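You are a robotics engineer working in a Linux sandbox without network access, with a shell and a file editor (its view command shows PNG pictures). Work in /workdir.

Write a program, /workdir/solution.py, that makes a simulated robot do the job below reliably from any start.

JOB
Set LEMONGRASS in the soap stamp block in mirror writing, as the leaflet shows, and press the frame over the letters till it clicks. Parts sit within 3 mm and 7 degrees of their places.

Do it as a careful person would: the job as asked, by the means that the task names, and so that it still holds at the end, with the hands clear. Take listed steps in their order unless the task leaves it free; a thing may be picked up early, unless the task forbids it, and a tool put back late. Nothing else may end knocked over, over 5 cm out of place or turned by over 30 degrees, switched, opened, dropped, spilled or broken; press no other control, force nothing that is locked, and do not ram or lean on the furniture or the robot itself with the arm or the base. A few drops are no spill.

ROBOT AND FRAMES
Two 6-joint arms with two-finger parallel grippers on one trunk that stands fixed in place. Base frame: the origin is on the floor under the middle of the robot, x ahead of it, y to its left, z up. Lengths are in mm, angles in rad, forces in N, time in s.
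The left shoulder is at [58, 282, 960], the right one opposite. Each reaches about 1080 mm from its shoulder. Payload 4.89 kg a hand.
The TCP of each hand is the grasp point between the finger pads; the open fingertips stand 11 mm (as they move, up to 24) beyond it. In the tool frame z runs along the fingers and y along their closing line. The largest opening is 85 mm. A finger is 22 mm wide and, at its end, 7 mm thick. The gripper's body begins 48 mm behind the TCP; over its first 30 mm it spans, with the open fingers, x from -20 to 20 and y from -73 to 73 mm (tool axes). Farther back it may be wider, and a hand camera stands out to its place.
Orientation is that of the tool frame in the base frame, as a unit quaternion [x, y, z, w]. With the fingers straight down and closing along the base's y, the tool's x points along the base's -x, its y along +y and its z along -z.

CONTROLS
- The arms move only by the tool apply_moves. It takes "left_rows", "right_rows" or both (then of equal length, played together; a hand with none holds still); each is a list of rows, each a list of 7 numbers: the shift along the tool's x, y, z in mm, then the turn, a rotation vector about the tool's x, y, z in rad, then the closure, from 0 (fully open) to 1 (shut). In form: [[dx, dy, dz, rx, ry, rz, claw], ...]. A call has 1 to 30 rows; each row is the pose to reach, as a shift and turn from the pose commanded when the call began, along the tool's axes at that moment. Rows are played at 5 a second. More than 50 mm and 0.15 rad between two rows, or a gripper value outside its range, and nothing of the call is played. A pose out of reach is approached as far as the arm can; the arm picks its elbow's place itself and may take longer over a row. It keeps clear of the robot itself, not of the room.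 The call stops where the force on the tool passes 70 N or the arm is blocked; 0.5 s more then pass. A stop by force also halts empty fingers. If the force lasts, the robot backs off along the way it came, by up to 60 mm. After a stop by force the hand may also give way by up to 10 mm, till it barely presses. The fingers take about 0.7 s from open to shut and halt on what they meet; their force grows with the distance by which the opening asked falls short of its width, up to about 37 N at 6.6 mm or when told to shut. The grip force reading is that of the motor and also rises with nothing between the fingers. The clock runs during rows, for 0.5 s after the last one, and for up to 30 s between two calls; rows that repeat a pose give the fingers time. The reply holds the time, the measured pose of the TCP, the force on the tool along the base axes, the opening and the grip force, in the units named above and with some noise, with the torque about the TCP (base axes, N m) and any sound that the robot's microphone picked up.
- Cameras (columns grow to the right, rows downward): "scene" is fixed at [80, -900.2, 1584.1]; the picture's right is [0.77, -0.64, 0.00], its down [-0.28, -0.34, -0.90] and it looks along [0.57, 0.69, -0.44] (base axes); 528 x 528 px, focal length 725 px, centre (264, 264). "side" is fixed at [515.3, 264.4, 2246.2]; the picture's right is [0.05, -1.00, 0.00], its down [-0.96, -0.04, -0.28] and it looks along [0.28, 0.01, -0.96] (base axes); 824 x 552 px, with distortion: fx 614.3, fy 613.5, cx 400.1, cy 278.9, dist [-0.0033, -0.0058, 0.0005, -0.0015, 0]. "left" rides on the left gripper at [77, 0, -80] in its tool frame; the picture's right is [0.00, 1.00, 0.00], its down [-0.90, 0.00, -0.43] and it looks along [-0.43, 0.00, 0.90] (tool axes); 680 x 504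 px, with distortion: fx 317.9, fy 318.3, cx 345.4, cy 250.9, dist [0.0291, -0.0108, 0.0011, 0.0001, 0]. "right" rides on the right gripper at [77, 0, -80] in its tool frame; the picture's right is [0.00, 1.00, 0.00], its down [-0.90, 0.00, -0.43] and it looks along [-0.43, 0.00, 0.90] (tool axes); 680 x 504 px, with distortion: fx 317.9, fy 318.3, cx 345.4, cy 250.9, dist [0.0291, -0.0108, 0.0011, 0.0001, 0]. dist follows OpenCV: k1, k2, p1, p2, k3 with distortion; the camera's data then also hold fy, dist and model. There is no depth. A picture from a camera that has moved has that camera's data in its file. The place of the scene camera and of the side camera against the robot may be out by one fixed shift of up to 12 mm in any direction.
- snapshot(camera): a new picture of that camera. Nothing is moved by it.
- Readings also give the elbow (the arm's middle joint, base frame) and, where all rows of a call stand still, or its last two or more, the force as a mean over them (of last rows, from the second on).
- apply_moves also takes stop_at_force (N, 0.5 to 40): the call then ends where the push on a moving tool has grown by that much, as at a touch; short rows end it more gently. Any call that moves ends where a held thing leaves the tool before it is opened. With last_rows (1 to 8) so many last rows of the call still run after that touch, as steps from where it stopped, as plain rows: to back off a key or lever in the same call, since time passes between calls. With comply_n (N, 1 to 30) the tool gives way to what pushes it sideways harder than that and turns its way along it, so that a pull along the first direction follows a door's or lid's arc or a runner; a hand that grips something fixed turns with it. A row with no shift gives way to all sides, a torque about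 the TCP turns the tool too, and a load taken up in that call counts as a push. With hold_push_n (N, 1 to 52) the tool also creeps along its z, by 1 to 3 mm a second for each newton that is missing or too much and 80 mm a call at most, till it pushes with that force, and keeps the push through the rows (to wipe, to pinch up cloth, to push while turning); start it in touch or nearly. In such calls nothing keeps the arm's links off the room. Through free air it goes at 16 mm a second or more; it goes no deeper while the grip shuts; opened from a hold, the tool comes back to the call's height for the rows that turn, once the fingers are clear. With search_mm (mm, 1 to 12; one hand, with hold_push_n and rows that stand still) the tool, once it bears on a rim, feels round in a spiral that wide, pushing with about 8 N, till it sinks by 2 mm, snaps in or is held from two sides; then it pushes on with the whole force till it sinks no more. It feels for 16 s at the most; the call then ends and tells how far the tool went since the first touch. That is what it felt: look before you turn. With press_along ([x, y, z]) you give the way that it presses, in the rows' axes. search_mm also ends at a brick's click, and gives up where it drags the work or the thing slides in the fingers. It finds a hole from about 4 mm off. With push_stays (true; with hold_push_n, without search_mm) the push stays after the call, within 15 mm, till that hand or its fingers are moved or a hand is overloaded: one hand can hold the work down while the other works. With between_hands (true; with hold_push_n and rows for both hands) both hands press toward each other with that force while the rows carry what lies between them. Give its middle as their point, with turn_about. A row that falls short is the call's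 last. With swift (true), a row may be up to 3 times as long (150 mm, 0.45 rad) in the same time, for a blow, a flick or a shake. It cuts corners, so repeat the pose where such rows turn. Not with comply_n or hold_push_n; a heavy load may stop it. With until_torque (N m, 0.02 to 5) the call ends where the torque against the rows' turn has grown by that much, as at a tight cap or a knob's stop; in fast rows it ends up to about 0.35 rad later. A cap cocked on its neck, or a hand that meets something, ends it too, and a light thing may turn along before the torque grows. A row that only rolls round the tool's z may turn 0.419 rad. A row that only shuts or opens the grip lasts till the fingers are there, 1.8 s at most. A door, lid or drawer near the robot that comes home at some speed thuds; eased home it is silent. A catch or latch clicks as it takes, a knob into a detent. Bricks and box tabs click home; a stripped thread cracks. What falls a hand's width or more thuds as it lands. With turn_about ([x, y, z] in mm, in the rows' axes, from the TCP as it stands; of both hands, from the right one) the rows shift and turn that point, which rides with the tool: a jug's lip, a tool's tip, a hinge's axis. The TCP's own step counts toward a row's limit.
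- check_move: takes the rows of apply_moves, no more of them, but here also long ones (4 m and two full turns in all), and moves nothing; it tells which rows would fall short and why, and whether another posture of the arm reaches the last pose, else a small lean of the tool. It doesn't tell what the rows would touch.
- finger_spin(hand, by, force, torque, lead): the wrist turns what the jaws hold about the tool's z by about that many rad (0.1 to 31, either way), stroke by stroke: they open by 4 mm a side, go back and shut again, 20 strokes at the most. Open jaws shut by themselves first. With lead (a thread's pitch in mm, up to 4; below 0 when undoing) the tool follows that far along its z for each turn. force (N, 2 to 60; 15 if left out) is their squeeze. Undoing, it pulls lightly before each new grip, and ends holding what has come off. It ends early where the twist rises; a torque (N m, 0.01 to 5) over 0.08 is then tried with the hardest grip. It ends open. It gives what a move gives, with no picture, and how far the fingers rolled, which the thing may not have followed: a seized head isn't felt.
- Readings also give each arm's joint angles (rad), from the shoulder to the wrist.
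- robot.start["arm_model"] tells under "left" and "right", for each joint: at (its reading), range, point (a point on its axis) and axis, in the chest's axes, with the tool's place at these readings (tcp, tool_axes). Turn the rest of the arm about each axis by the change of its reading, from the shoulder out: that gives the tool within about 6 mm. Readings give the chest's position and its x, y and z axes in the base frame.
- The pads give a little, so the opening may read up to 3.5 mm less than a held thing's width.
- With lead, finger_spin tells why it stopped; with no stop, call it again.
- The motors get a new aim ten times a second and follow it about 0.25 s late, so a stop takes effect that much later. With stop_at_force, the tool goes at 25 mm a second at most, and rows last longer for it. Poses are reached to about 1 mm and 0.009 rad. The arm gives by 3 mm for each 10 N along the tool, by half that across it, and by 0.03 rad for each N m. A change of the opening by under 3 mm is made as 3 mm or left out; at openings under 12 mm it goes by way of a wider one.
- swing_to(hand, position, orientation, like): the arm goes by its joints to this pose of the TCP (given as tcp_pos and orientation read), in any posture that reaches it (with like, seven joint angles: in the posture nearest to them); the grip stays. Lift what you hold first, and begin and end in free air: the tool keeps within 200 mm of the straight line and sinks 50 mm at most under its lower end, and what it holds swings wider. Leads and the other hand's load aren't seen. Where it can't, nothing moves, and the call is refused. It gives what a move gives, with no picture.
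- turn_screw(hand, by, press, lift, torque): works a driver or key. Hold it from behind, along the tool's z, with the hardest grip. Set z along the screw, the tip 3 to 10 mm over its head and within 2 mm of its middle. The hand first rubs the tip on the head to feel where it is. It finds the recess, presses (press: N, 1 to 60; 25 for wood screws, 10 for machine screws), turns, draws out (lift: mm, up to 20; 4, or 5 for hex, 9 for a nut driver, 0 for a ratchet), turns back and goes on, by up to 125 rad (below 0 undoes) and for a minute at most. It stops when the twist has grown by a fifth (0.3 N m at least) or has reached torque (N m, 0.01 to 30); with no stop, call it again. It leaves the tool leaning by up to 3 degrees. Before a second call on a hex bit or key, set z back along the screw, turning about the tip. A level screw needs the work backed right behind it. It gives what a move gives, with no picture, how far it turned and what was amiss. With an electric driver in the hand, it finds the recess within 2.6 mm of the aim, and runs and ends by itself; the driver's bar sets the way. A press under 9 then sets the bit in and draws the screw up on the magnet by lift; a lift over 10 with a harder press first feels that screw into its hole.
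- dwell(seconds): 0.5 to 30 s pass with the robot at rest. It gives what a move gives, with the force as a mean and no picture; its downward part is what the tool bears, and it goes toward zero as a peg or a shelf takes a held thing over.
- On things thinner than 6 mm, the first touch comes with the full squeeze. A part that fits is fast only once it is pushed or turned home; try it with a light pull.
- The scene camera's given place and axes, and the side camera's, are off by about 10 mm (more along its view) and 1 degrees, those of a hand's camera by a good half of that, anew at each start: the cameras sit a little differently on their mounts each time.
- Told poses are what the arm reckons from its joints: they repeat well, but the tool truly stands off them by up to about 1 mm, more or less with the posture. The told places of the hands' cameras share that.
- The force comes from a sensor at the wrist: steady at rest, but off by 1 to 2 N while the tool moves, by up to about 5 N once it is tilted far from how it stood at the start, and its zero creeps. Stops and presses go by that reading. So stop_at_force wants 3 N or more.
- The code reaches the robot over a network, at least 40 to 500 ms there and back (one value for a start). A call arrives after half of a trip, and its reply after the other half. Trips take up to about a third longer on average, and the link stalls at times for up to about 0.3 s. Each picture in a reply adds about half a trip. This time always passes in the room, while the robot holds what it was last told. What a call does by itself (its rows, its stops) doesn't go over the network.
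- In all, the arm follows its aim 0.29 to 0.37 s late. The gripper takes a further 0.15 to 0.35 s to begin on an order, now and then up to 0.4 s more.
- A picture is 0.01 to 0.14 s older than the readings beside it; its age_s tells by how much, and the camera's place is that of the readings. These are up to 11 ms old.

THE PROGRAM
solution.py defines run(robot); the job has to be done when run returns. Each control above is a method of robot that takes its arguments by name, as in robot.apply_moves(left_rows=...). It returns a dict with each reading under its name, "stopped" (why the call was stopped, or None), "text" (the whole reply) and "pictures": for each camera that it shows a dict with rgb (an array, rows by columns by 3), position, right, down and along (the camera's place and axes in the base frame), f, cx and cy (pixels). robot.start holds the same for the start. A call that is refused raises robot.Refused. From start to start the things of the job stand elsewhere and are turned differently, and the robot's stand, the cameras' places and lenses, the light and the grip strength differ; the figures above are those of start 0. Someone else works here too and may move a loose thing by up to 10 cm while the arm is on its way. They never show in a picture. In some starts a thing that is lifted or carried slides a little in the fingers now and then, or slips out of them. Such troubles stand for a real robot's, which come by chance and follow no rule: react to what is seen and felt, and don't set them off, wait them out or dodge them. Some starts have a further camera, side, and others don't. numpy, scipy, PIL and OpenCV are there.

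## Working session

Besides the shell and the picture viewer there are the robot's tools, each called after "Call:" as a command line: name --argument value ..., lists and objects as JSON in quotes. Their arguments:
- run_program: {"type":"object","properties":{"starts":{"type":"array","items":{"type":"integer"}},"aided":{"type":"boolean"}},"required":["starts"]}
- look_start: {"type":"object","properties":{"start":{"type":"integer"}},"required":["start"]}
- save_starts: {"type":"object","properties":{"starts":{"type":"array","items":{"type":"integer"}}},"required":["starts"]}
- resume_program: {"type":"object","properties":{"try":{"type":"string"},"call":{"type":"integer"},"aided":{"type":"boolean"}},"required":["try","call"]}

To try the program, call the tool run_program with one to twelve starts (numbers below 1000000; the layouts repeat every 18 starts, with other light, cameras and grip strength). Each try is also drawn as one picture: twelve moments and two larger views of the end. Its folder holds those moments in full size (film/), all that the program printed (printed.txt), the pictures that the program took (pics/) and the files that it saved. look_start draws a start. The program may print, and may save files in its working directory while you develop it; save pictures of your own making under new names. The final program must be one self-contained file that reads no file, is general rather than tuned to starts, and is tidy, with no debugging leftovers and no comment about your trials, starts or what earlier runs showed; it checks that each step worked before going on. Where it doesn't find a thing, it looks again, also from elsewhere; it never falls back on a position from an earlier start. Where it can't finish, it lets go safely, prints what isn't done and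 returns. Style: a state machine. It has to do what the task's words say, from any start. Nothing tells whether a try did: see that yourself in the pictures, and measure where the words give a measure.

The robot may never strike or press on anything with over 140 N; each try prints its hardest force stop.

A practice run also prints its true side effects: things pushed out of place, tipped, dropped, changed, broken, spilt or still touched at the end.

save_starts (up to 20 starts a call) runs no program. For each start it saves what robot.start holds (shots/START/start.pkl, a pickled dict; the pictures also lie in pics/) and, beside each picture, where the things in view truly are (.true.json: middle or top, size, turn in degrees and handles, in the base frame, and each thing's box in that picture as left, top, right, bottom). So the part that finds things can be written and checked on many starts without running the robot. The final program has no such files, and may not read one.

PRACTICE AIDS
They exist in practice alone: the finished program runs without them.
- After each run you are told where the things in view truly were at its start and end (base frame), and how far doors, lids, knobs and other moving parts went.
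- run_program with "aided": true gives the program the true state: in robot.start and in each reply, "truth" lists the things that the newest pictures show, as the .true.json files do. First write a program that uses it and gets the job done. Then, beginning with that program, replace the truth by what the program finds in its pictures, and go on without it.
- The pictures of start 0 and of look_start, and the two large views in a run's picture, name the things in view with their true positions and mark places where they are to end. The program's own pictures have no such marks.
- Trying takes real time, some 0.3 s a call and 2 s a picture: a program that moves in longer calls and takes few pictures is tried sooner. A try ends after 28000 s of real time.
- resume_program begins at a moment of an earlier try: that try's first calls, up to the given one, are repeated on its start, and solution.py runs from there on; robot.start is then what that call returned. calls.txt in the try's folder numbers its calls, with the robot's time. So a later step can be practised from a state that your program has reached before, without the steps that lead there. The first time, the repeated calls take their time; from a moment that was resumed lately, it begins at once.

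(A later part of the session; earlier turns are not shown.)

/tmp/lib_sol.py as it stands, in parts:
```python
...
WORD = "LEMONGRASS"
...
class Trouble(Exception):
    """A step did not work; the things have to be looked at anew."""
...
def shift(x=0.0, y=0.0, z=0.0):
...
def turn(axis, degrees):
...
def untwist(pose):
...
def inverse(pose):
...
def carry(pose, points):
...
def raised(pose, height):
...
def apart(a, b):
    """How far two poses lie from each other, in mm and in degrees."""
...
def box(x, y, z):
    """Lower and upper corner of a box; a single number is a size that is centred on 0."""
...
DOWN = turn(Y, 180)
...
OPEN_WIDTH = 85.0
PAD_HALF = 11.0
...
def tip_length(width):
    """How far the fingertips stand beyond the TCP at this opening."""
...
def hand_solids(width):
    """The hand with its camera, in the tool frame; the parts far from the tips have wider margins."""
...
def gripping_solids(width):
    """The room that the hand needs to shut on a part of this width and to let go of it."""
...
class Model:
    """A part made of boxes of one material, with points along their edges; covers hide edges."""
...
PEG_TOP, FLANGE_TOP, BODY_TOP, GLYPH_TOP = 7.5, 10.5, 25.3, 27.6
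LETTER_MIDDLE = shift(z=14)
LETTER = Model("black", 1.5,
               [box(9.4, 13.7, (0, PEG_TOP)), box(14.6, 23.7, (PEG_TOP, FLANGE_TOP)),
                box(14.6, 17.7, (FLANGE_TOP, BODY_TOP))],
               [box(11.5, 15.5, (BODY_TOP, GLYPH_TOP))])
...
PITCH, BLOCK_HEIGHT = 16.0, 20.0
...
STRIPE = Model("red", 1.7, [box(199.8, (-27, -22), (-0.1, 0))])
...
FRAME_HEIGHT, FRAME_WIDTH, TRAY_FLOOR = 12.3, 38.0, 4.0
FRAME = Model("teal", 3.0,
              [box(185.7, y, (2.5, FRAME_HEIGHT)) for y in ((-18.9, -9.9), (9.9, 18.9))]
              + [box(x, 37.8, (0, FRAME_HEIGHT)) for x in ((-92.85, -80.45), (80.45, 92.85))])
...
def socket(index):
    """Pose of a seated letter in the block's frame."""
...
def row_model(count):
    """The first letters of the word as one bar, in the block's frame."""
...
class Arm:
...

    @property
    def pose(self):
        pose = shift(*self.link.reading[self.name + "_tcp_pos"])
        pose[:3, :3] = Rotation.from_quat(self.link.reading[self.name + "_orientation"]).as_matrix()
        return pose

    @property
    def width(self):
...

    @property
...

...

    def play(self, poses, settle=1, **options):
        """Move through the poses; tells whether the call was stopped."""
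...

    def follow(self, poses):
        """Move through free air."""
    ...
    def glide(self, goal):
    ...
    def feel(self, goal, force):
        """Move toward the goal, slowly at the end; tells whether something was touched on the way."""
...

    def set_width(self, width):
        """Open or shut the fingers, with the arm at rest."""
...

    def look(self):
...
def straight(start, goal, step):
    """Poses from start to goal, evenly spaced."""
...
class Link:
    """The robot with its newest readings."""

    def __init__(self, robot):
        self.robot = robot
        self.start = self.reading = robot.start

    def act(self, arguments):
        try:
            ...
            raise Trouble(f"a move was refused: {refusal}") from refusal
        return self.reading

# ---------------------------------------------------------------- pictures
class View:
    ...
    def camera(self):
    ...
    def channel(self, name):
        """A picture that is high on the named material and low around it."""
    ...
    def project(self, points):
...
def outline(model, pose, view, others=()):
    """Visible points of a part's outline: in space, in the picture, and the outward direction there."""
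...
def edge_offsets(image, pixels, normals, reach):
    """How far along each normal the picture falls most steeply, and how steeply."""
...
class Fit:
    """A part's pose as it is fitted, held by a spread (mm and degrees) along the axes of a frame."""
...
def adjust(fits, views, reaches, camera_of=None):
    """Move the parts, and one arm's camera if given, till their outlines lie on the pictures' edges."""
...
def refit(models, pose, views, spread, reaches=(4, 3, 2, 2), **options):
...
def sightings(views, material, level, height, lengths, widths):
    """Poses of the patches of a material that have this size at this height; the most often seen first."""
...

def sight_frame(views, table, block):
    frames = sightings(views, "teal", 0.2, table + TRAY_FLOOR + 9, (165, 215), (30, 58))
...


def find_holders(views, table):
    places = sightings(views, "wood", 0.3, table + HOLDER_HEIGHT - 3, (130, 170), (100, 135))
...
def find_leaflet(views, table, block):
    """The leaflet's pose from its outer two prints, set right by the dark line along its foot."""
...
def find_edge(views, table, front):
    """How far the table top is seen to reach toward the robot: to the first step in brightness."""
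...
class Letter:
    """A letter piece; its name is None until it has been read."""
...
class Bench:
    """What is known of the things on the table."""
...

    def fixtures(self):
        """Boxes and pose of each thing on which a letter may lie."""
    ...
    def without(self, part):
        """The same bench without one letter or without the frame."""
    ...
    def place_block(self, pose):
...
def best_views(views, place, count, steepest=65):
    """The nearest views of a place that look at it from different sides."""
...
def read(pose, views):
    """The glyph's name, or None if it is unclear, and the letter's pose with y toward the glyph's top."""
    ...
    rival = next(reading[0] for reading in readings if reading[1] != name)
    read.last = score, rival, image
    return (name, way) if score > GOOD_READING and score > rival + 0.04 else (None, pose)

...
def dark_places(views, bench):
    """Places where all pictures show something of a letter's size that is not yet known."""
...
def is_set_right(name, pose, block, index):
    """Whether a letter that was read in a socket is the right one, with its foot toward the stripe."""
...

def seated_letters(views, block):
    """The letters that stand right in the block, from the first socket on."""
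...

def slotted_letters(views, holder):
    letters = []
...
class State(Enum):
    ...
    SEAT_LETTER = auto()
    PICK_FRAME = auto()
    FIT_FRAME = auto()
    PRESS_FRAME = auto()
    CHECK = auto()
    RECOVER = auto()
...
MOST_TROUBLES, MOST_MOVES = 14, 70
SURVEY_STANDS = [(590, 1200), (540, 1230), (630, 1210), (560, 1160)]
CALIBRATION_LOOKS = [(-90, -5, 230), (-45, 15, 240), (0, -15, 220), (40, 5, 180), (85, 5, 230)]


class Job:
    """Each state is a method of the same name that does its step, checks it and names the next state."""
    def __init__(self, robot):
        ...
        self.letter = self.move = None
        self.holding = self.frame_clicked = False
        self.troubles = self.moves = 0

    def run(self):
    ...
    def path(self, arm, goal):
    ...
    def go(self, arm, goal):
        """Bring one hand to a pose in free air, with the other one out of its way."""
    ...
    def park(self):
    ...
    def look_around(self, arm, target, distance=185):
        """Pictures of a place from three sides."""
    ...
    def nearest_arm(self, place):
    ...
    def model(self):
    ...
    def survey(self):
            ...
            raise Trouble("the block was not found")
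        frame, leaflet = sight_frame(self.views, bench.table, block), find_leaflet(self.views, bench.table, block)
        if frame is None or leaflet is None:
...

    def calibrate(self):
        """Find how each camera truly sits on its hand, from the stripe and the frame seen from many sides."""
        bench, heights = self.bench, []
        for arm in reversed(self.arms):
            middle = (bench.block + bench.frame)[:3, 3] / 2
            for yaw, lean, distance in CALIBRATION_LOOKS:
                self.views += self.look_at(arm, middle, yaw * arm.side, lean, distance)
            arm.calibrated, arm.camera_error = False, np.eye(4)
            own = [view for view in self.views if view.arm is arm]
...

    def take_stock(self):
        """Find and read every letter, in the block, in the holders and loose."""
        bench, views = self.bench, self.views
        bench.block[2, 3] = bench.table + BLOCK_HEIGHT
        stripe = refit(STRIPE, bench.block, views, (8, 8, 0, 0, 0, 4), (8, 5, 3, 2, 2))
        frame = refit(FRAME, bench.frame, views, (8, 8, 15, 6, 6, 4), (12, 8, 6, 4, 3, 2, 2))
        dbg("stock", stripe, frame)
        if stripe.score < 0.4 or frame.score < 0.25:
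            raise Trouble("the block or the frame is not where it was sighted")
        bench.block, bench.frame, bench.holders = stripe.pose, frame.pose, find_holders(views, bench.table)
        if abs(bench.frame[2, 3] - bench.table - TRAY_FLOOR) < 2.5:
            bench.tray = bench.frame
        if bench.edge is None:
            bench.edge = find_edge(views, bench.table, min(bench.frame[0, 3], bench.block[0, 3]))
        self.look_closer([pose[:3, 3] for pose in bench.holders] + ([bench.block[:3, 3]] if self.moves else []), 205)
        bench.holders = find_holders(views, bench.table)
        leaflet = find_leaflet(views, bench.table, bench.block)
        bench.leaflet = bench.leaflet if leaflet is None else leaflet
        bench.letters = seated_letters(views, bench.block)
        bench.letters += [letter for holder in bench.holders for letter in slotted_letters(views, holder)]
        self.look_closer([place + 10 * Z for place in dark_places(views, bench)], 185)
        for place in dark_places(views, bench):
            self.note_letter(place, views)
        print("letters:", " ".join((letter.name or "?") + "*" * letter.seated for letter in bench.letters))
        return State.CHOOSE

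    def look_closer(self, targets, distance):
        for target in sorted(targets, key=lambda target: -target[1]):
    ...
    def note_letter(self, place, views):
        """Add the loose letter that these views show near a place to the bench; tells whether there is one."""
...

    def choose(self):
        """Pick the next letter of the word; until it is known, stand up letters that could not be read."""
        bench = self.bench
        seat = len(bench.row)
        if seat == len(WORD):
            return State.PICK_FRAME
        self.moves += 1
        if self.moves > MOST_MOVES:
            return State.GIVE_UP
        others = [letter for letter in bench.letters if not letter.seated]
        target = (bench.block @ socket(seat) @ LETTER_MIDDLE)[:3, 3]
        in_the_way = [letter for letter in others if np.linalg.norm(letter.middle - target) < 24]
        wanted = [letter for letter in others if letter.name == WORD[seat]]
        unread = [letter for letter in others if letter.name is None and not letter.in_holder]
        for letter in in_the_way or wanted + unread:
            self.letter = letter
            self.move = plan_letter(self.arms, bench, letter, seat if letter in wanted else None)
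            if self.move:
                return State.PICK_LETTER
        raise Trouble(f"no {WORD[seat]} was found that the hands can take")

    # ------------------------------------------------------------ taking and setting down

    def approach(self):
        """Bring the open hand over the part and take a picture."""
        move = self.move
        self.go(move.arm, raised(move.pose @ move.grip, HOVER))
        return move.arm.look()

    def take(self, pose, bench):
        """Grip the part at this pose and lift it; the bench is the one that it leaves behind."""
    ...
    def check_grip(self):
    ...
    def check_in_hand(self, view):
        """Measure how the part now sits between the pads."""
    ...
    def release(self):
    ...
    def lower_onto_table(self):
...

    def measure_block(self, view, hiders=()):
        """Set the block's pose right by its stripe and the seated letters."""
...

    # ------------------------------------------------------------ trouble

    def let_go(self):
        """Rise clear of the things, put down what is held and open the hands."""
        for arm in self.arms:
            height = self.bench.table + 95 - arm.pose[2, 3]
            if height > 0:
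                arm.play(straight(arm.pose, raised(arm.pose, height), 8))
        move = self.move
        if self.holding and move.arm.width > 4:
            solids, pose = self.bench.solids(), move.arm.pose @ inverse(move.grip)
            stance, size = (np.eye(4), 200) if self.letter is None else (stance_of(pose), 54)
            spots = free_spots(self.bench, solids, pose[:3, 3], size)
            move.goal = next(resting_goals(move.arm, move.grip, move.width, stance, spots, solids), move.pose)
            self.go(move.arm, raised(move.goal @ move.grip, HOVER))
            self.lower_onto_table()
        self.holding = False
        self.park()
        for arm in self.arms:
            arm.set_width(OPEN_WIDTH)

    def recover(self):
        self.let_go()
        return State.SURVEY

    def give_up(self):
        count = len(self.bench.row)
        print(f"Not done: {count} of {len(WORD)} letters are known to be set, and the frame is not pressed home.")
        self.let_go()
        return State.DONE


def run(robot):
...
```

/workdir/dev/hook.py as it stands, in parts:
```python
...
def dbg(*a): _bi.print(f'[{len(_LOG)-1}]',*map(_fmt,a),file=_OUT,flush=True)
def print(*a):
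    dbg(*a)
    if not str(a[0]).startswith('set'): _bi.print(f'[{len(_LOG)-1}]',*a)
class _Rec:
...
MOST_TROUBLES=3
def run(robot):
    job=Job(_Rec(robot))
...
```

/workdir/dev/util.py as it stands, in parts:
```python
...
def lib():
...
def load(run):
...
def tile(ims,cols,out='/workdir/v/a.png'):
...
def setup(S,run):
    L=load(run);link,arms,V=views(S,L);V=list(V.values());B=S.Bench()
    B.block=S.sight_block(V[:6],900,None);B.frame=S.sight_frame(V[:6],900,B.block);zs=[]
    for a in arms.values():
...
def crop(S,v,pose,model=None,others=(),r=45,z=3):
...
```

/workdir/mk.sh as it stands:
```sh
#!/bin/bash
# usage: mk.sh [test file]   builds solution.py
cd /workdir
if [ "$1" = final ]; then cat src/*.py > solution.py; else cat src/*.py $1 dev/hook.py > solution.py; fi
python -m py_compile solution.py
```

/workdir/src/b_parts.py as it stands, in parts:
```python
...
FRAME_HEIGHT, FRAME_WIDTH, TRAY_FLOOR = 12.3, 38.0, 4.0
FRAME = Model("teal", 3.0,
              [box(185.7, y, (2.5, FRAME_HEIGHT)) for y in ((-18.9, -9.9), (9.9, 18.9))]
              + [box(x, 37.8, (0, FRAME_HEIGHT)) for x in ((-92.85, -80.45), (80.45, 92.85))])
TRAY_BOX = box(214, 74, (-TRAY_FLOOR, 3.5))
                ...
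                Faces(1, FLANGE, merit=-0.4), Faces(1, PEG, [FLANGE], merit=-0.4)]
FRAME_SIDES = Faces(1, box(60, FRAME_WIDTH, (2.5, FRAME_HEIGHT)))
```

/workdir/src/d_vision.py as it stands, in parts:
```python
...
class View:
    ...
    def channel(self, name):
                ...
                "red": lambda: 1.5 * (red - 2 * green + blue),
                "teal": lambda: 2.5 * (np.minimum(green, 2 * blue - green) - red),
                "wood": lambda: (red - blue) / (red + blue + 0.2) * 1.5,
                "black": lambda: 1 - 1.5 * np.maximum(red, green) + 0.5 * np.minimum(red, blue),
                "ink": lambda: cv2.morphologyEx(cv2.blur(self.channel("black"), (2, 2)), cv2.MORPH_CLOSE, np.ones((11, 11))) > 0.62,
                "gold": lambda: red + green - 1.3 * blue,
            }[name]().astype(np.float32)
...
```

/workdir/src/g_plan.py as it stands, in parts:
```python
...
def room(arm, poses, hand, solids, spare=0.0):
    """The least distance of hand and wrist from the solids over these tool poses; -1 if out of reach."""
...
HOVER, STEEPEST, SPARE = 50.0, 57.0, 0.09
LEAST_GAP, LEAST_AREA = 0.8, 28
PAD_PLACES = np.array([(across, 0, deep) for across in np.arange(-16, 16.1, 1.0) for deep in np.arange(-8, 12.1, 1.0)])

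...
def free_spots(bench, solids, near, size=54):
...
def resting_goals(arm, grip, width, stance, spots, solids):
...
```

View /workdir/v/a.png

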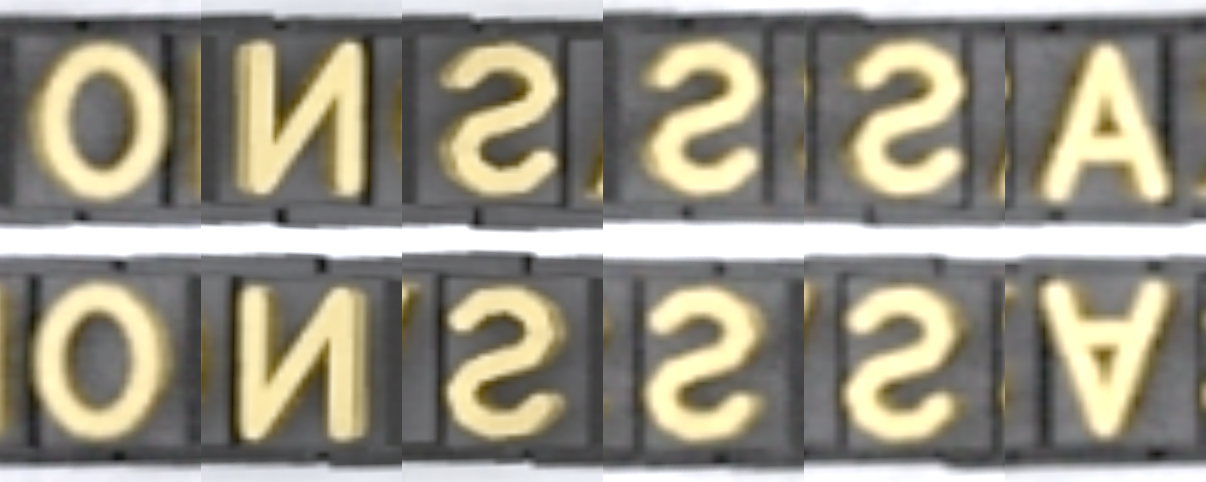

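```bash
cd /workdir && cat > dev/ed.py <<'E'
def sub(f,a,b):
    f='/workdir/src/'+[x for x in __import__('os').listdir('/workdir/src') if x.startswith(f)][0]
    s=open(f).read(); assert s.count(a)==1,(f,a,s.count(a))
    open(f,'w').write(s.replace(a,b))
def between(f,a,b,new):
    f='/workdir/src/'+[x for x in __import__('os').listdir('/workdir/src') if x.startswith(f)][0]
    s=open(f).read(); assert s.count(a)==1,(f,a,s.count(a)); i=s.index(a); j=s.index(b,i+1) if b else len(s)
    open(f,'w').write(s[:i]+new+s[j:])
E
python - <<'E'
import sys;sys.path.insert(0,'dev')
from ed import *
between('c','''    @property
    def clicked''','    def play','')
sub('c','''    def set_width(self''','''    def press(self, force):
        """Push straight down with this force for a moment."""
        self.play([self.pose] * 8, hold_push_n=force, press_along=[*map(float, -self.pose[2, :3])])

    def rise(self, height):
        """Go straight up; after a push, a part of the way only takes the strain off the arm."""
        self.play(straight(self.pose, raised(self.pose, height), 6))

    def set_width(self''')
sub('c','''    """The robot with its newest readings."""
''','''    """The robot with its newest readings, and whether a click has been heard."""
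''')
sub('c','''        self.start = self.reading = robot.start
''','''        self.start = self.reading = robot.start
        self.clicked = False
''')
sub('c','''        return self.reading
''','''        sounds = self.reading["text"].partition("heard")[2]
        self.clicked = self.clicked or "snap" in sounds or "click" in sounds
        return self.reading

''')
between('e','def sight_frame','def find_holders','''def sight_frames(views, floor, block):
    """Rough poses of the frame, if it lies on something of this height."""
    frames = sightings(views, "teal", 0.2, floor + 9, (165, 215), (26, 58))
    return [raised(pose, -9) for pose in frames if pose[0, 3] < block[0, 3] + 110]


def find_frame(views, bench):
    """The best fit of the frame: in its tray, on the table, over the letters, or else leaning on something."""
    hiders = [(LETTER.solid, letter.pose) for letter in bench.row]
    guesses = [pose for height in (0, TRAY_FLOOR, BLOCK_HEIGHT, 2 * BLOCK_HEIGHT)
               for pose in sight_frames(views, bench.table + height, bench.block)[:1]] + [bench.block]
    views = best_views(views, guesses[0][:3, 3], 6)
    level, leaning = (max((refit(FRAME, pose, views, spread, reaches, others=hiders) for pose in guesses),
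                          key=lambda fit: fit.score)
                      for spread, reaches in (((6, 6, 1, 0, 0, 3), (8, 6, 4, 3, 2, 2)),
                                              ((8, 8, 10, 8, 8, 4), (16, 12, 8, 6, 4, 3, 2, 2))))
    dbg("find frame", level, leaning)
    return leaning if leaning.score > level.score + 0.12 else level


''')
sub('e','''    def fixtures(self):''','''    @property
    def frame_is_on(self):
        """Whether the frame lies down around the row of letters, either way round."""
        errors = [apart(self.block @ turn(Z, degrees), self.frame) for degrees in (0, 180)]
        return any(distance < 5 and degrees < 3 for distance, degrees in errors)

    def fixtures(self):''')
between('f','def seated_letters','def slotted_letters','''def block_letters(views, block, known):
    """The letters in the sockets. Those that are right from the first one on count as seated,
    and so many as are known to be seated may be hidden."""
    letters, in_order = [], True
    for index, wanted in enumerate(WORD):
        seat = block @ socket(index)
        near = best_views(views, seat[:3, 3] + GLYPH_TOP * Z, 3)
        name, pose = read(seat, near)
        in_order = in_order and (is_set_right(name, pose, block, index) or (index < known and name is None))
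        if in_order:
            letters.append(Letter(seat, wanted, seated=True))
        elif name:
            letters.append(Letter(pose, name, views=near))
    return letters


''')
sub('f','    read.last = score, rival, image\n','')
open('src/g_plan.py','a').write('''

def plan_press(arms, bench, along):
    """An arm, and the tool pose at which its two fingertips stand on the frame's long bars."""
    solids = bench.without(bench.frame).solids()
    for lean in range(0, 31, 6):
        height = FRAME_HEIGHT + 1.5 + PAD_HALF * np.sin(np.radians(lean))
        tools = [bench.block @ shift(along, 0, height) @ turn(Y, way * lean) @ turn(Z, degrees) @ DOWN
                 @ shift(z=-tip_length(PRESS_WIDTH)) for way, degrees in product((1, -1), (0, 180))]
        for arm, tool in sorted(product(arms, tools), key=lambda pair: sum(apart(pair[0].pose, pair[1]))):
            if room(arm, [tool, raised(tool, HOVER)], hand_solids(PRESS_WIDTH), solids, SPARE) > LEAST_GAP:
                return arm, tool
    raise Trouble("the hands cannot press on the frame")
''')
sub('g','LEAST_GAP, LEAST_AREA = 0.8, 28\n','LEAST_GAP, LEAST_AREA, PRESS_WIDTH = 0.8, 28, 24.0\n')

sub('h','''    PICK_FRAME = auto()
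''','''    CHECK_ROW = auto()
    PICK_FRAME = auto()
''')
sub('h','    CHECK = auto()','    CHECK_STAMP = auto()')
sub('h','''(85, 5, 230)]
''','''(85, 5, 230)]
NUDGES = [(0, 0), (-1.2, 0), (0, 1.3), (0, -1.3), (1.2, 0)]
PRESS_PLACES, PRESS_FORCES = (0, 50, -50), (25, 38, 52)
''')
sub('h','''        self.holding = self.frame_clicked = False
        self.troubles = self.moves = 0
''','''        self.holding = self.row_checked = False
        self.troubles = self.moves = self.attempt = self.letters_set = 0
''')
between('h','        frame, leaflet = sight_frame(','    def calibrate','''        leaflet = find_leaflet(self.views, bench.table, block)
        if leaflet is None:
            raise Trouble("the leaflet was not found")
        bench.block, bench.leaflet = block, leaflet
        return State.TAKE_STOCK if all(arm.calibrated for arm in self.arms) else State.CALIBRATE

''')
sub('h','''        bench, heights = self.bench, []
''','''        bench, heights = self.bench, []
        frames = sight_frames(self.views, bench.table + TRAY_FLOOR, bench.block)
        if not frames:
            raise Trouble("the frame was not found")
        bench.frame = frames[0]
''')
between('h','    def take_stock','    def look_closer','''    def take_stock(self):
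        """Place the block, the frame and the holders, and find and read every letter."""
        bench, views = self.bench, self.views
        bench.block[2, 3] = bench.table + BLOCK_HEIGHT
        bench.letters, bench.holders = bench.row, find_holders(views, bench.table)
        self.look_closer([pose[:3, 3] for pose in bench.holders] + [bench.block[:3, 3]] * (self.moves > 0), 205)
        self.measure_block(views, (8, 8, 0, 0, 0, 4))
        frame = find_frame(views, bench)
        if frame.score < 0.3:
            raise Trouble("the frame was not found")
        bench.frame, bench.holders = frame.pose, find_holders(views, bench.table)
        if abs(bench.frame[2, 3] - bench.table - TRAY_FLOOR) < 2:
            bench.tray = bench.frame
        if bench.edge is None:
            bench.edge = find_edge(views, bench.table, min(bench.frame[0, 3], bench.block[0, 3]))
        leaflet = find_leaflet(views, bench.table, bench.block)
        bench.leaflet = bench.leaflet if leaflet is None else leaflet
        bench.letters = block_letters(views, bench.block, self.letters_set)
        bench.letters += [letter for holder in bench.holders for letter in slotted_letters(views, holder)]
        self.look_closer([place + 10 * Z for place in dark_places(views, bench)], 185)
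        for place in dark_places(views, bench):
            self.note_letter(place, views)
        self.letters_set = len(bench.row)
        dbg("letters:", " ".join((letter.name or "?") + "*" * letter.seated for letter in bench.letters))
        return State.CHOOSE

''')
between('h','    def choose','    # ------------------------------------------------------------ taking','''    def choose(self):
        """Take the next letter of the word; failing that, one that is unread or one that crowds it."""
        bench = self.bench
        seat = len(bench.row)
        if seat == len(WORD):
            if bench.frame_is_on:
                return State.CHECK_STAMP if self.link.clicked else State.PRESS_FRAME
            return State.PICK_FRAME if self.row_checked else State.CHECK_ROW
        self.moves += 1
        if self.moves > MOST_MOVES:
            return State.GIVE_UP

        def near(places, distance):
            return [letter for letter in others
                    if any(1 < np.linalg.norm(letter.middle - place) < distance for place in places)]

        others = [letter for letter in bench.letters if not letter.seated and letter.name in (*WORD, None)]
        others = [letter for letter in others if letter.name or not letter.in_holder]
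        target = (bench.block @ socket(seat) @ LETTER_MIDDLE)[:3, 3]
        wanted = [letter for letter in others if letter.name == WORD[seat]]
        unread = [letter for letter in others if letter.name is None]
        crowding = near([target] + [letter.middle for letter in wanted + unread], 60) if wanted + unread else []
        for letter in near([target + 2 * Z], 24) or wanted + unread + crowding:
            self.letter, self.attempt = letter, 0
            self.move = plan_letter(self.arms, bench, letter, seat if letter in wanted else None)
            if self.move:
                return State.PICK_LETTER
        raise Trouble(f"no {WORD[seat]} was found that the hands can take")

''')
between('h','    def measure_block','    # ------------------------------------------------------------ trouble','''    def measure_block(self, views, spread=(2, 2, 0.1, 0, 0, 1), hiders=()):
        """Set the block's pose right by its stripe and the seated letters."""
        bench = self.bench
        models = [STRIPE] + [row_model(len(bench.row))] * bool(bench.row and not self.frame_put_on)
        fit = refit(models, bench.block, views, spread, (8, 5, 3, 2, 2), others=hiders)
        dbg("block", fit)
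        if fit.score < 0.45 or fit.count < 25:
            raise Trouble("the block is no longer where it was")
        bench.place_block(fit.pose)

    def aim(self, seat, stand_off):
        """Measure the held part and the block in one picture; gives the tool pose that seats the part."""
        bench, move = self.bench, self.move
        self.go(move.arm, bench.block @ shift(*stand_off) @ seat @ move.grip)
        view = move.arm.look()
        if not self.check_in_hand(view):
            raise Trouble("the part has shifted in the fingers")
        self.measure_block([view], hiders=[(self.model.solid, view.tool @ inverse(move.grip))])
        if room(move.arm, [bench.block @ seat @ move.grip], gripping_solids(move.width), bench.solids()) < 0:
            raise Trouble("the part has slid too far in the fingers")
        return bench.block @ shift(*NUDGES[self.attempt]) @ seat @ move.grip

    def lands(self, tool, least, most):
        """Feel down; tells whether the hand came to bear between these heights over the tool pose."""
        arm = self.move.arm
        touched = arm.feel(raised(tool, least - 4), 6)
        self.check_grip()
        dbg("lands", touched, untwist(inverse(tool) @ arm.pose)[:3], arm.force)
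        return touched and least < arm.pose[2, 3] - tool[2, 3] < most

    def try_again(self, state, tool):
        self.move.arm.glide(raised(tool, HOVER) if False else raised(self.move.arm.pose, tool[2, 3] + HOVER - self.move.arm.pose[2, 3]))
        self.attempt += 1
        dbg("AGAIN", state.name)
        if self.attempt == len(NUDGES):
            raise Trouble("the part does not go into its place")
        return state

    def seat_letter(self):
        """Lower the letter beside its neighbour, then feel the peg down into its socket."""
        bench, arm = self.bench, self.move.arm
        index = len(bench.row)
        tool = self.aim(socket(index), (8, -28 * np.sign(bench.block[0, 1]), HOVER))
        aside = shift(*-2.5 * bench.block[:3, 0]) @ tool
        arm.follow(straight(arm.pose, raised(aside, HOVER - 6), 15) + [raised(aside, 34)])
        if arm.feel(raised(aside, PEG_TOP + 5), 5):
            return self.try_again(State.SEAT_LETTER, tool)
        arm.glide(raised(tool, PEG_TOP + 2.5))
        if not self.lands(tool, -3, 2.7):
            return self.try_again(State.SEAT_LETTER, tool)
        self.release()
        name, pose = read(bench.block @ socket(index), [arm.look()])
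        if not is_set_right(name, pose, bench.block, index):
            raise Trouble("the letter is not seen in its socket")
        bench.letters.append(Letter(bench.block @ socket(index), name, seated=True))
        self.letters_set = index + 1
        dbg("set", WORD[:len(bench.row)])
        return State.CHOOSE

    def read_row(self):
        """Look at the block from three sides; gives the views and how many letters stand right in it."""
        place = self.bench.block[:3, 3]
        views = self.look_around(self.nearest_arm(place), place + 10 * Z, 195)
        self.measure_block(views)
        return views, sum(letter.seated for letter in block_letters(views, self.bench.block, 0))

    def check_row(self):
        self.letters_set = self.read_row()[1]
        self.row_checked = self.letters_set == len(WORD)
        if not self.row_checked:
            raise Trouble("the row does not read as it should")
        return State.PICK_FRAME

    # ------------------------------------------------------------ the frame

    def pick_frame(self):
        bench, self.letter, self.attempt = self.bench, None, 0
        self.move = move = plan_frame(self.arms, bench)
        if move is None:
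            raise Trouble("the hands cannot bring the frame to the block")
        views = self.look_around(move.arm, bench.frame[:3, 3], 200)
        views.append(self.approach())
        hiders = [(LETTER.solid, letter.pose) for letter in bench.row]
        fit = refit(FRAME, bench.frame, views, (3, 3, 1, 0.3, 0.3, 2), (6, 4, 3, 2, 2), others=hiders)
        now = refit(FRAME, fit.pose, views[-1:], (1, 1, 1, 0, 0, 1), others=hiders)
        dbg("frame", fit, now)
        if min(fit.score, now.score) < 0.3:
            raise Trouble("the frame is no longer where it was")
        self.take(fit.pose, bench.without(bench.frame))
        self.link.clicked = False
        return State.FIT_FRAME

    def fit_frame(self):
        """Feel the frame down over the row of letters and let go of it."""
        bench, move = self.bench, self.move
        seat = turn(Z, 0 if move.goal[:3, 0] @ bench.block[:3, 0] > 0 else 180)
        tool = self.aim(seat, (0, 0, HOVER + 5))
        move.arm.glide(raised(tool, 27))
        if move.arm.feel(raised(tool, 11), 5) or not self.lands(tool, -2.5, 5):
            return self.try_again(State.FIT_FRAME, tool)
        self.release()
        bench.frame = bench.block @ seat
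        return State.PRESS_FRAME

    def press_frame(self):
        """Press on the frame with the fingertips, harder and harder, till it clicks."""
        for along in PRESS_PLACES:
            arm, tool = plan_press(self.arms, self.bench, along)
            self.go(arm, raised(tool, HOVER - 10))
            arm.set_width(PRESS_WIDTH)
            seat = inverse(self.bench.block) @ tool
            self.measure_block([arm.look()])
            tool = self.bench.block @ seat
            arm.glide(raised(tool, 14))
            touched = arm.feel(raised(tool, -7), 5)
            dbg("on frame", touched, untwist(inverse(tool) @ arm.pose)[:3])
            if not touched or abs(arm.pose[2, 3] - tool[2, 3]) > 3.5:
                raise Trouble("the frame was not felt around the letters")
            for force in PRESS_FORCES:
                if not self.link.clicked:
                    arm.press(force)
                    dbg("press", force, untwist(inverse(tool) @ arm.pose)[:3], arm.force, self.link.clicked)
            arm.rise(60)
            if self.link.clicked:
                return State.CHECK_STAMP
        raise Trouble("the frame did not click")

    def check_stamp(self):
        """See that the word and the frame are still in place, and take the hands away."""
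        bench = self.bench
        views, count = self.read_row()
        frame = find_frame(views, bench)
        bench.frame = frame.pose
        dbg("stamp", count, frame, untwist(inverse(bench.block) @ frame.pose)[:3])
        if frame.score < 0.3 or not bench.frame_is_on or count < len(WORD):
            raise Trouble("the stamp does not look finished")
        self.park()
        print(f"Done: {WORD} is set and the frame has clicked home.")
        return State.DONE

''')
sub('h','raised(tool, HOVER) if False else raised(self.move.arm.pose, tool[2, 3] + HOVER - self.move.arm.pose[2, 3]))','raised(arm.pose, tool[2, 3] + HOVER - arm.pose[2, 3]))')
sub('h','''        self.move.arm.glide(raised(arm.pose, tool''','''        """Draw the part straight back up for another attempt with a nudge."""
        arm = self.move.arm
        arm.glide(raised(arm.pose, tool''')
sub('h','bool(bench.row and not self.frame_put_on)','bool(bench.row and (self.holding or not self.row_checked))')
between('h','    def let_go','def run(robot)','''    def let_go(self):
        """Rise clear of the things, put down what is held and open the hands."""
        for arm in self.arms:
            if arm.pose[2, 3] < self.bench.table + 90:
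                arm.rise(self.bench.table + 95 - arm.pose[2, 3])
        move = self.move
        if self.holding and move.arm.width > 4:
            solids, pose = self.bench.solids(), move.arm.pose @ inverse(move.grip)
            stance, size = (np.eye(4), 200) if self.letter is None else (stance_of(pose), 54)
            spots = np.roll(free_spots(self.bench, solids, pose[:3, 3], size), -4 * self.troubles, axis=0)
            move.goal = next(resting_goals(move.arm, move.grip, move.width, stance, spots, solids), move.pose)
            self.go(move.arm, raised(move.goal @ move.grip, HOVER))
            self.lower_onto_table()
        self.holding = False
        self.park()
        for arm in self.arms:
            arm.set_width(OPEN_WIDTH)

    def recover(self):
        self.let_go()
        return State.SURVEY

    def give_up(self):
        frame = "has clicked, but its place is not confirmed" if self.link.clicked else "is not pressed home"
        print(f"Not done: {self.letters_set} of {len(WORD)} letters are set, and the frame {frame}.")
        self.let_go()
        return State.DONE


''')
E
sed -i "s/if not str(a\[0\]).startswith('set'): //" dev/hook.py; sed -i 's/S.sight_frame(V\[:6\],900,B.block)/S.sight_frames(V[:6],904,B.block)[0]/' dev/util.py; ./mk.sh
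cat > dev/q3.py <<'E'
# frame finding on block
from util import *
S=lib();from lib_sol import *
S.dbg=lambda *a:print(*[f'<{x.score:.2f} {x.count} {x.change}>' if isinstance(x,Fit) else x for x in a])
L=load('011_start17');link,arms,V=views(S,L);cal=pickle.load(open('/workdir/runs/011_start17/cal.pkl','rb'))
for a in arms.values(): a.camera_error=cal[a.name];a.calibrated=True
B=Bench();B.block=shift(770.6,-55,920)@turn(Z,-91.3)
W=[v for i,v in V.items() if 275<i<316];print(len(W))
ft=refit(STRIPE,B.block,W,(8,8,0,0,0,4),(8,5,3,2,2));print(ft.score);B.block=ft.pose
B.letters=block_letters(W,B.block,0);print([l.name for l in B.letters])
import time;t=time.time()
ft=find_frame(W,B);B.frame=ft.pose;print(f(ft.pose),B.frame_is_on,time.time()-t)
H=[(LETTER.solid,l.pose) for l in B.row]
ims=[crop(S,v,ft.pose,FRAME,H,r=150,z=2) for v in best_views(W,B.block[:3,3],2)]
B.letters=[];W=[v for i,v in V.items() if i<51];ft=find_frame(W,B);print(f(ft.pose))
ims+=[crop(S,v,ft.pose,FRAME,r=150,z=2) for v in best_views(W,ft.pose[:3,3],2)]
tile(ims,2)
E
cd dev; python q3.py
```

```text
16
0.8575415479474973
['L', 'E', 'M', 'O', 'N', 'G', 'R', 'A', 'S', 'S']
find frame <0.70 1172 [ 0.07 -0.06 -0.68 -0.   -0.   -0.01]> <0.70 1195 [-15.76   0.13  18.4    0.    -0.05  -0.  ]>
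(770.5,-54.7,919.3,-91.5) True 1.8425443172454834
find frame <0.69 1683 [-0.07 -0.72 -0.05  0.   -0.    0.  ]> <0.67 1634 [-0.6  -0.96  3.96 -0.   -0.02  0.  ]>
(666.0,-50.6,903.9,-97.7)
```

View /workdir/v/a.png

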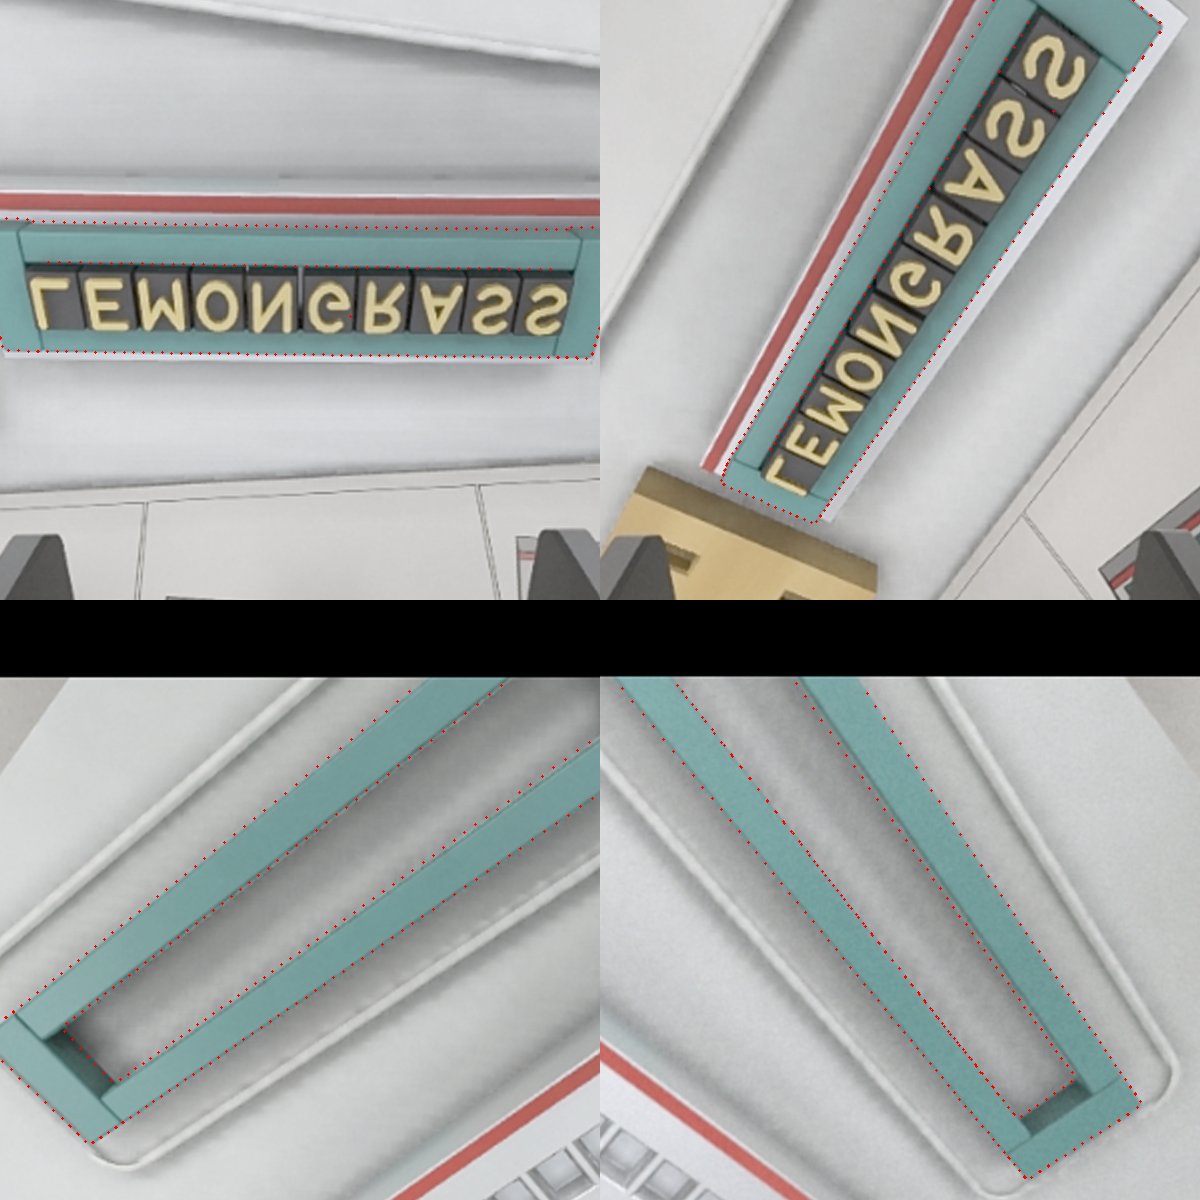

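```bash
cd /workdir/dev && cat > q4.py <<'E'
from util import *
S=lib();from lib_sol import *
from scipy.optimize import minimize
D=[]
for r in ('011_start17','007_start11','008_start3'):
    link,arms,V,B=setup(S,r);V=V[:26];D.append((arms,V,B))
def model(p):
    b0,top,yi,yo,xi,xo,e0,ye=p
    return Model("teal",3.0,[box(2*xi+1,y,(b0,top)) for y in((-yo,-yi),(yi,yo))]+[box(x,2*ye,(e0,top)) for x in((-xo,-xi),(xi,xo))])
def ev(p,cal=False):
    m=model(p);sc=[]
    for arms,V,B in D:
        if cal:
            for a in arms.values():
                F=adjust([Fit(STRIPE,B.block,(2,2,2,0,0,1)),Fit(m,B.frame,(2,2,2,0,0,1))],[v for v in V if v.arm is a],(3,2,2),a);B.block,B.frame=F[0].pose,F[1].pose
            print(f(B.block),f(B.frame),[round(x.score,2) for x in F])
        W=best_views(V,B.frame[:3,3],8);sc.append(refit(m,B.frame,W,(1,1,1,0,0,1),(3,2,2)).score)
    return np.mean(sc)
p=np.array([2.5,12.3,9.9,18.9,80.45,92.85,0,18.9]);best=ev(p);print(best)
for it,st in enumerate((1,.5,.3,.2)):
    for j in (0,2,3,4,5,6,7):
        for sg in(1,-1):
            while True:
                q=p.copy();q[j]+=sg*st;e=ev(q)
                if e>best+1e-4: p,best=q,e
                else: break
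    best=ev(p,True);print(p,best,flush=True)
E
timeout 560 python q4.py
```

```text
0.6582009265196587
(770.2,-54.5,919.5,-91.2) (666.3,-50.2,902.9,-97.6) [np.float64(0.97), np.float64(0.73)]
(850.2,10.2,919.5,-90.0) (718.4,-12.2,903.3,-91.3) [np.float64(0.91), np.float64(0.75)]
(831.2,-105.7,920.6,-96.4) (729.2,-84.7,903.9,-85.5) [np.float64(0.92), np.float64(0.76)]
[ 4.5  12.3   9.9  18.9  80.45 92.85  2.   18.9 ] 0.7443322155317714
(770.2,-54.5,919.4,-91.2) (666.3,-50.2,902.8,-97.6) [np.float64(0.97), np.float64(0.72)]
(850.1,10.2,919.5,-90.0) (718.4,-12.2,903.1,-91.2) [np.float64(0.91), np.float64(0.74)]
(831.1,-105.7,920.6,-96.4) (729.2,-84.7,903.8,-85.5) [np.float64(0.92), np.float64(0.77)]
[ 5.   12.3   9.9  18.9  80.45 92.85  2.5  18.9 ] 0.7457675102535849
(770.2,-54.5,919.5,-91.2) (666.3,-50.2,902.9,-97.6) [np.float64(0.97), np.float64(0.73)]
(850.1,10.2,919.5,-90.0) (718.4,-12.2,903.2,-91.3) [np.float64(0.91), np.float64(0.75)]
(831.1,-105.7,920.6,-96.4) (729.2,-84.7,903.9,-85.5) [np.float64(0.92), np.float64(0.76)]
[ 4.7  12.3   9.9  18.9  80.15 92.85  2.5  18.6 ] 0.748057300344764
(770.2,-54.5,919.5,-91.2) (666.3,-50.2,902.9,-97.6) [np.float64(0.97), np.float64(0.72)]
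(850.1,10.2,919.5,-90.0) (718.4,-12.2,903.2,-91.3) [np.float64(0.91), np.float64(0.75)]
(831.1,-105.7,920.6,-96.4) (729.2,-84.7,903.9,-85.5) [np.float64(0.92), np.float64(0.76)]
[ 4.7  12.3   9.9  18.9  79.95 92.85  2.5  18.6 ] 0.7478884172521036
```

```bash
cd /workdir/dev && cat > q5.py <<'E'
from util import *
S=lib();from lib_sol import *
import collections
R=collections.defaultdict(list)
m=Model("teal",3.0,[box(161.5,y,(4.5,12.3)) for y in((-18.9,-9.9),(9.9,18.9))]+[box(x,37.8,(2,12.3)) for x in((-92.85,-80.45),(80.45,92.85))])
ims=[]
for r in ('011_start17','007_start11','008_start3'):
    link,arms,V,B=setup(S,r);W=best_views(V[:26],B.frame[:3,3],10);p=refit(m,B.frame,W,(1,1,1,0,0,1)).pose
    for v in W:
        pts,px,nr=outline(m,p,v);o,fl=edge_offsets(v.channel('teal'),px,nr,6);loc=carry(inverse(p),pts)
        sc=np.linalg.norm(pts-v.camera[:3,3],axis=1)/318
        for l,a,s,F in zip(loc,o,sc,fl):
            x,y,z=abs(l[0]),abs(l[1]),l[2]
            key=('bar',round(y,1),round(z,1)) if x<80 else ('end',round(x,1) if x in(80.45,92.85) or min(abs(x-80.45),abs(x-92.85))<.01 else 'x',round(y,1) if abs(y-18.9)<.01 else 'y',round(z,1) if min(abs(z-2),abs(z-12.3))<.01 else 'z')
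            if F>.06:R[key].append(a*s)
    if r[2]=='1':
        for v in W[:2]+W[-2:]:
            e=p@shift(80*np.sign(carry(inverse(p),v.camera[:3,3])[0]+1e-6)*(1 if len(ims)%2 else -1),0,-8)
            c=v.project((e@LETTER_MIDDLE)[:3,3][None])[0];z=5;rr=55
            ims.append(cv2.warpAffine((v.rgb.clip(0,1.3)**.8*230).clip(0,255).astype(np.uint8),np.array([[z,0,z*(rr-c[0])],[0,z,z*(rr-c[1])]]),(2*rr*z,2*rr*z),flags=cv2.INTER_CUBIC))
for k in sorted(R,key=str): print(k,len(R[k]),np.percentile(R[k],[20,50,80]).round(2))
tile(ims,2)
E
python q5.py
```

```text
('bar', np.float64(18.9), np.float64(12.3)) 1535 [-0.31 -0.07  0.19]
('bar', np.float64(18.9), np.float64(4.5)) 1121 [-2.23 -0.67  0.07]
('bar', np.float64(9.9), np.float64(12.3)) 1191 [-0.32 -0.04  0.18]
('bar', np.float64(9.9), np.float64(4.5)) 1334 [-5.55 -2.1  -0.41]
('end', 'x', np.float64(18.9), 'z') 16 [-0.4  -0.05  0.24]
('end', 'x', np.float64(18.9), np.float64(12.3)) 193 [-0.45 -0.11  0.12]
('end', 'x', np.float64(18.9), np.float64(2.0)) 141 [-2.05 -0.6   0.25]
('end', np.float64(80.4), 'y', np.float64(12.3)) 58 [-0.32  0.23  0.61]
('end', np.float64(80.4), 'y', np.float64(2.0)) 93 [-4.53 -1.04  0.45]
('end', np.float64(80.4), np.float64(18.9), 'z') 27 [-1.25 -0.44  0.06]
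('end', np.float64(80.5), 'y', np.float64(12.3)) 5 [0.27 0.29 0.34]
('end', np.float64(80.5), 'y', np.float64(2.0)) 25 [-4.04 -1.02  0.68]
('end', np.float64(92.8), 'y', np.float64(12.3)) 400 [-0.28  0.07  0.53]
('end', np.float64(92.8), 'y', np.float64(2.0)) 131 [-2.99 -1.01  0.19]
('end', np.float64(92.8), np.float64(18.9), 'z') 119 [-1.6  -0.89 -0.46]
('end', np.float64(92.9), 'y', np.float64(12.3)) 8 [-0.26 -0.09  0.34]
```

View /workdir/v/a.png

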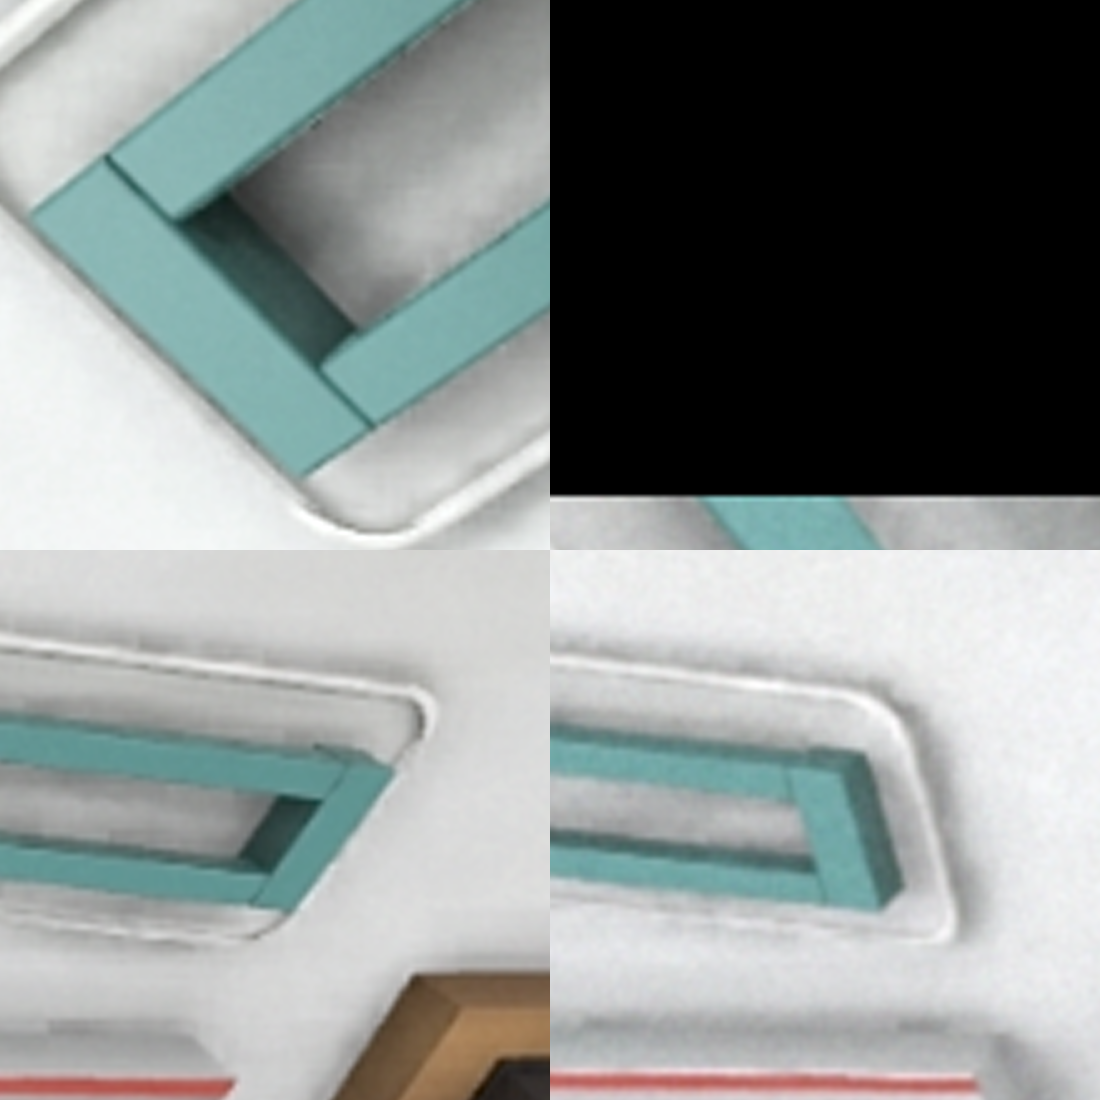

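```bash
cd /workdir && python - <<'E'
import sys;sys.path.insert(0,'dev')
from ed import *
sub('d','''"teal": lambda: 2.5 * (np.minimum(green, 2 * blue - green) - red),''','''"teal": lambda: 1.7 * (np.minimum(green, 2 * blue - green) - red) / (green + 0.05),''')
E
cd dev; sed -i 's/(4.5,12.3)/(4.5,12.3)/' q5.py; python q5.py | sed 's/np.float64//g'; timeout 400 python q4.py | grep -v '^('
```

```text
('bar', (18.9), (12.3)) 1535 [-0.45 -0.09  0.17]
('bar', (18.9), (4.5)) 1141 [-0.94 -0.39  0.2 ]
('bar', (9.9), (12.3)) 1191 [-0.36 -0.02  0.28]
('bar', (9.9), (4.5)) 1384 [-1.5  -0.65 -0.03]
('end', 'x', (18.9), 'z') 16 [-0.21  0.04  0.21]
('end', 'x', (18.9), (12.3)) 193 [-0.67 -0.19  0.07]
('end', 'x', (18.9), (2.0)) 149 [-1.16 -0.33  0.36]
('end', (80.4), 'y', (12.3)) 27 [-0.53 -0.05  0.75]
('end', (80.4), 'y', (2.0)) 75 [-1.38 -0.09  0.41]
('end', (80.4), (18.9), 'z') 15 [-0.65 -0.22  0.14]
('end', (80.5), 'y', (12.3)) 36 [-0.06  0.74  1.5 ]
('end', (80.5), 'y', (2.0)) 106 [-0.76 -0.02  0.87]
('end', (80.5), (18.9), 'z') 13 [-0.73  0.14  0.26]
('end', (92.8), 'y', (12.3)) 200 [-0.36  0.03  0.46]
('end', (92.8), 'y', (2.0)) 85 [-1.39 -0.64 -0.09]
('end', (92.8), (18.9), 'z') 74 [-1.34 -0.8  -0.51]
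('end', (92.9), 'y', (12.3)) 208 [-0.37  0.04  0.45]
('end', (92.9), 'y', (2.0)) 57 [-1.59 -1.24  0.8 ]
('end', (92.9), (18.9), 'z') 46 [-1.31 -0.7  -0.29]
0.6589126369684539
[ 4.5  12.3   9.9  18.9  81.45 92.85  1.   18.9 ] 0.7691045610920475
[ 5.   12.3   9.9  18.9  80.45 92.85  2.   18.9 ] 0.7937443908754185
[ 5.   12.3   9.9  18.9  80.45 92.85  2.   18.6 ] 0.7951454577962535
[ 5.2  12.3   9.9  18.9  80.25 92.85  2.   18.6 ] 0.7990000697162527
```

```bash
cd /workdir && python - <<'E'
import sys;sys.path.insert(0,'dev')
from ed import *
sub('d','''"teal": lambda: 1.7 * (np.minimum(green, 2 * blue - green) - red) / (green + 0.05),''','''"teal": lambda: 2.5 * (np.minimum(green, 2 * blue - green) - red),
                "any teal": lambda: 0.7 * self.channel("teal") / (green + 0.08),''')
sub('d','''                "ink": lambda: cv2.morphologyEx(cv2.blur(self.channel("black"), (2, 2)), cv2.MORPH_CLOSE, np.ones((11, 11))) > 0.62,''','''                "ink": lambda: cv2.morphologyEx(cv2.blur(self.channel("black"), (2, 2)),
                                                cv2.MORPH_CLOSE, np.ones((11, 11))) > 0.62,''')
sub('b','Model("teal", 3.0,','Model("any teal", 3.0,')
sub('b','(2.5, FRAME_HEIGHT)) for y','(5, FRAME_HEIGHT)) for y')
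sub('b','box(x, 37.8, (0, FRAME_HEIGHT))','box(x, 37.8, (1, FRAME_HEIGHT))')
sub('b','(2.5, FRAME_HEIGHT)))','(4.5, FRAME_HEIGHT)))')
E
cd dev; python q3.py; cd ..; ./mk.sh
```

```text
16
0.8575415479474973
['L', 'E', 'M', 'O', 'N', 'G', 'R', 'A', 'S', 'S']
find frame <0.64 1154 [ 0.29  0.4  -0.99  0.    0.   -0.  ]> <0.68 1134 [-0.37 -0.11 -0.43  0.    0.07 -0.01]>
(770.7,-54.7,919.0,-91.5) True 1.882920265197754
find frame <0.84 1680 [ 0.07 -0.49 -0.54  0.   -0.    0.  ]> <0.84 1680 [  0.91  -0.04 -16.55   0.     0.     0.  ]>
(666.1,-50.4,903.5,-97.6)
```

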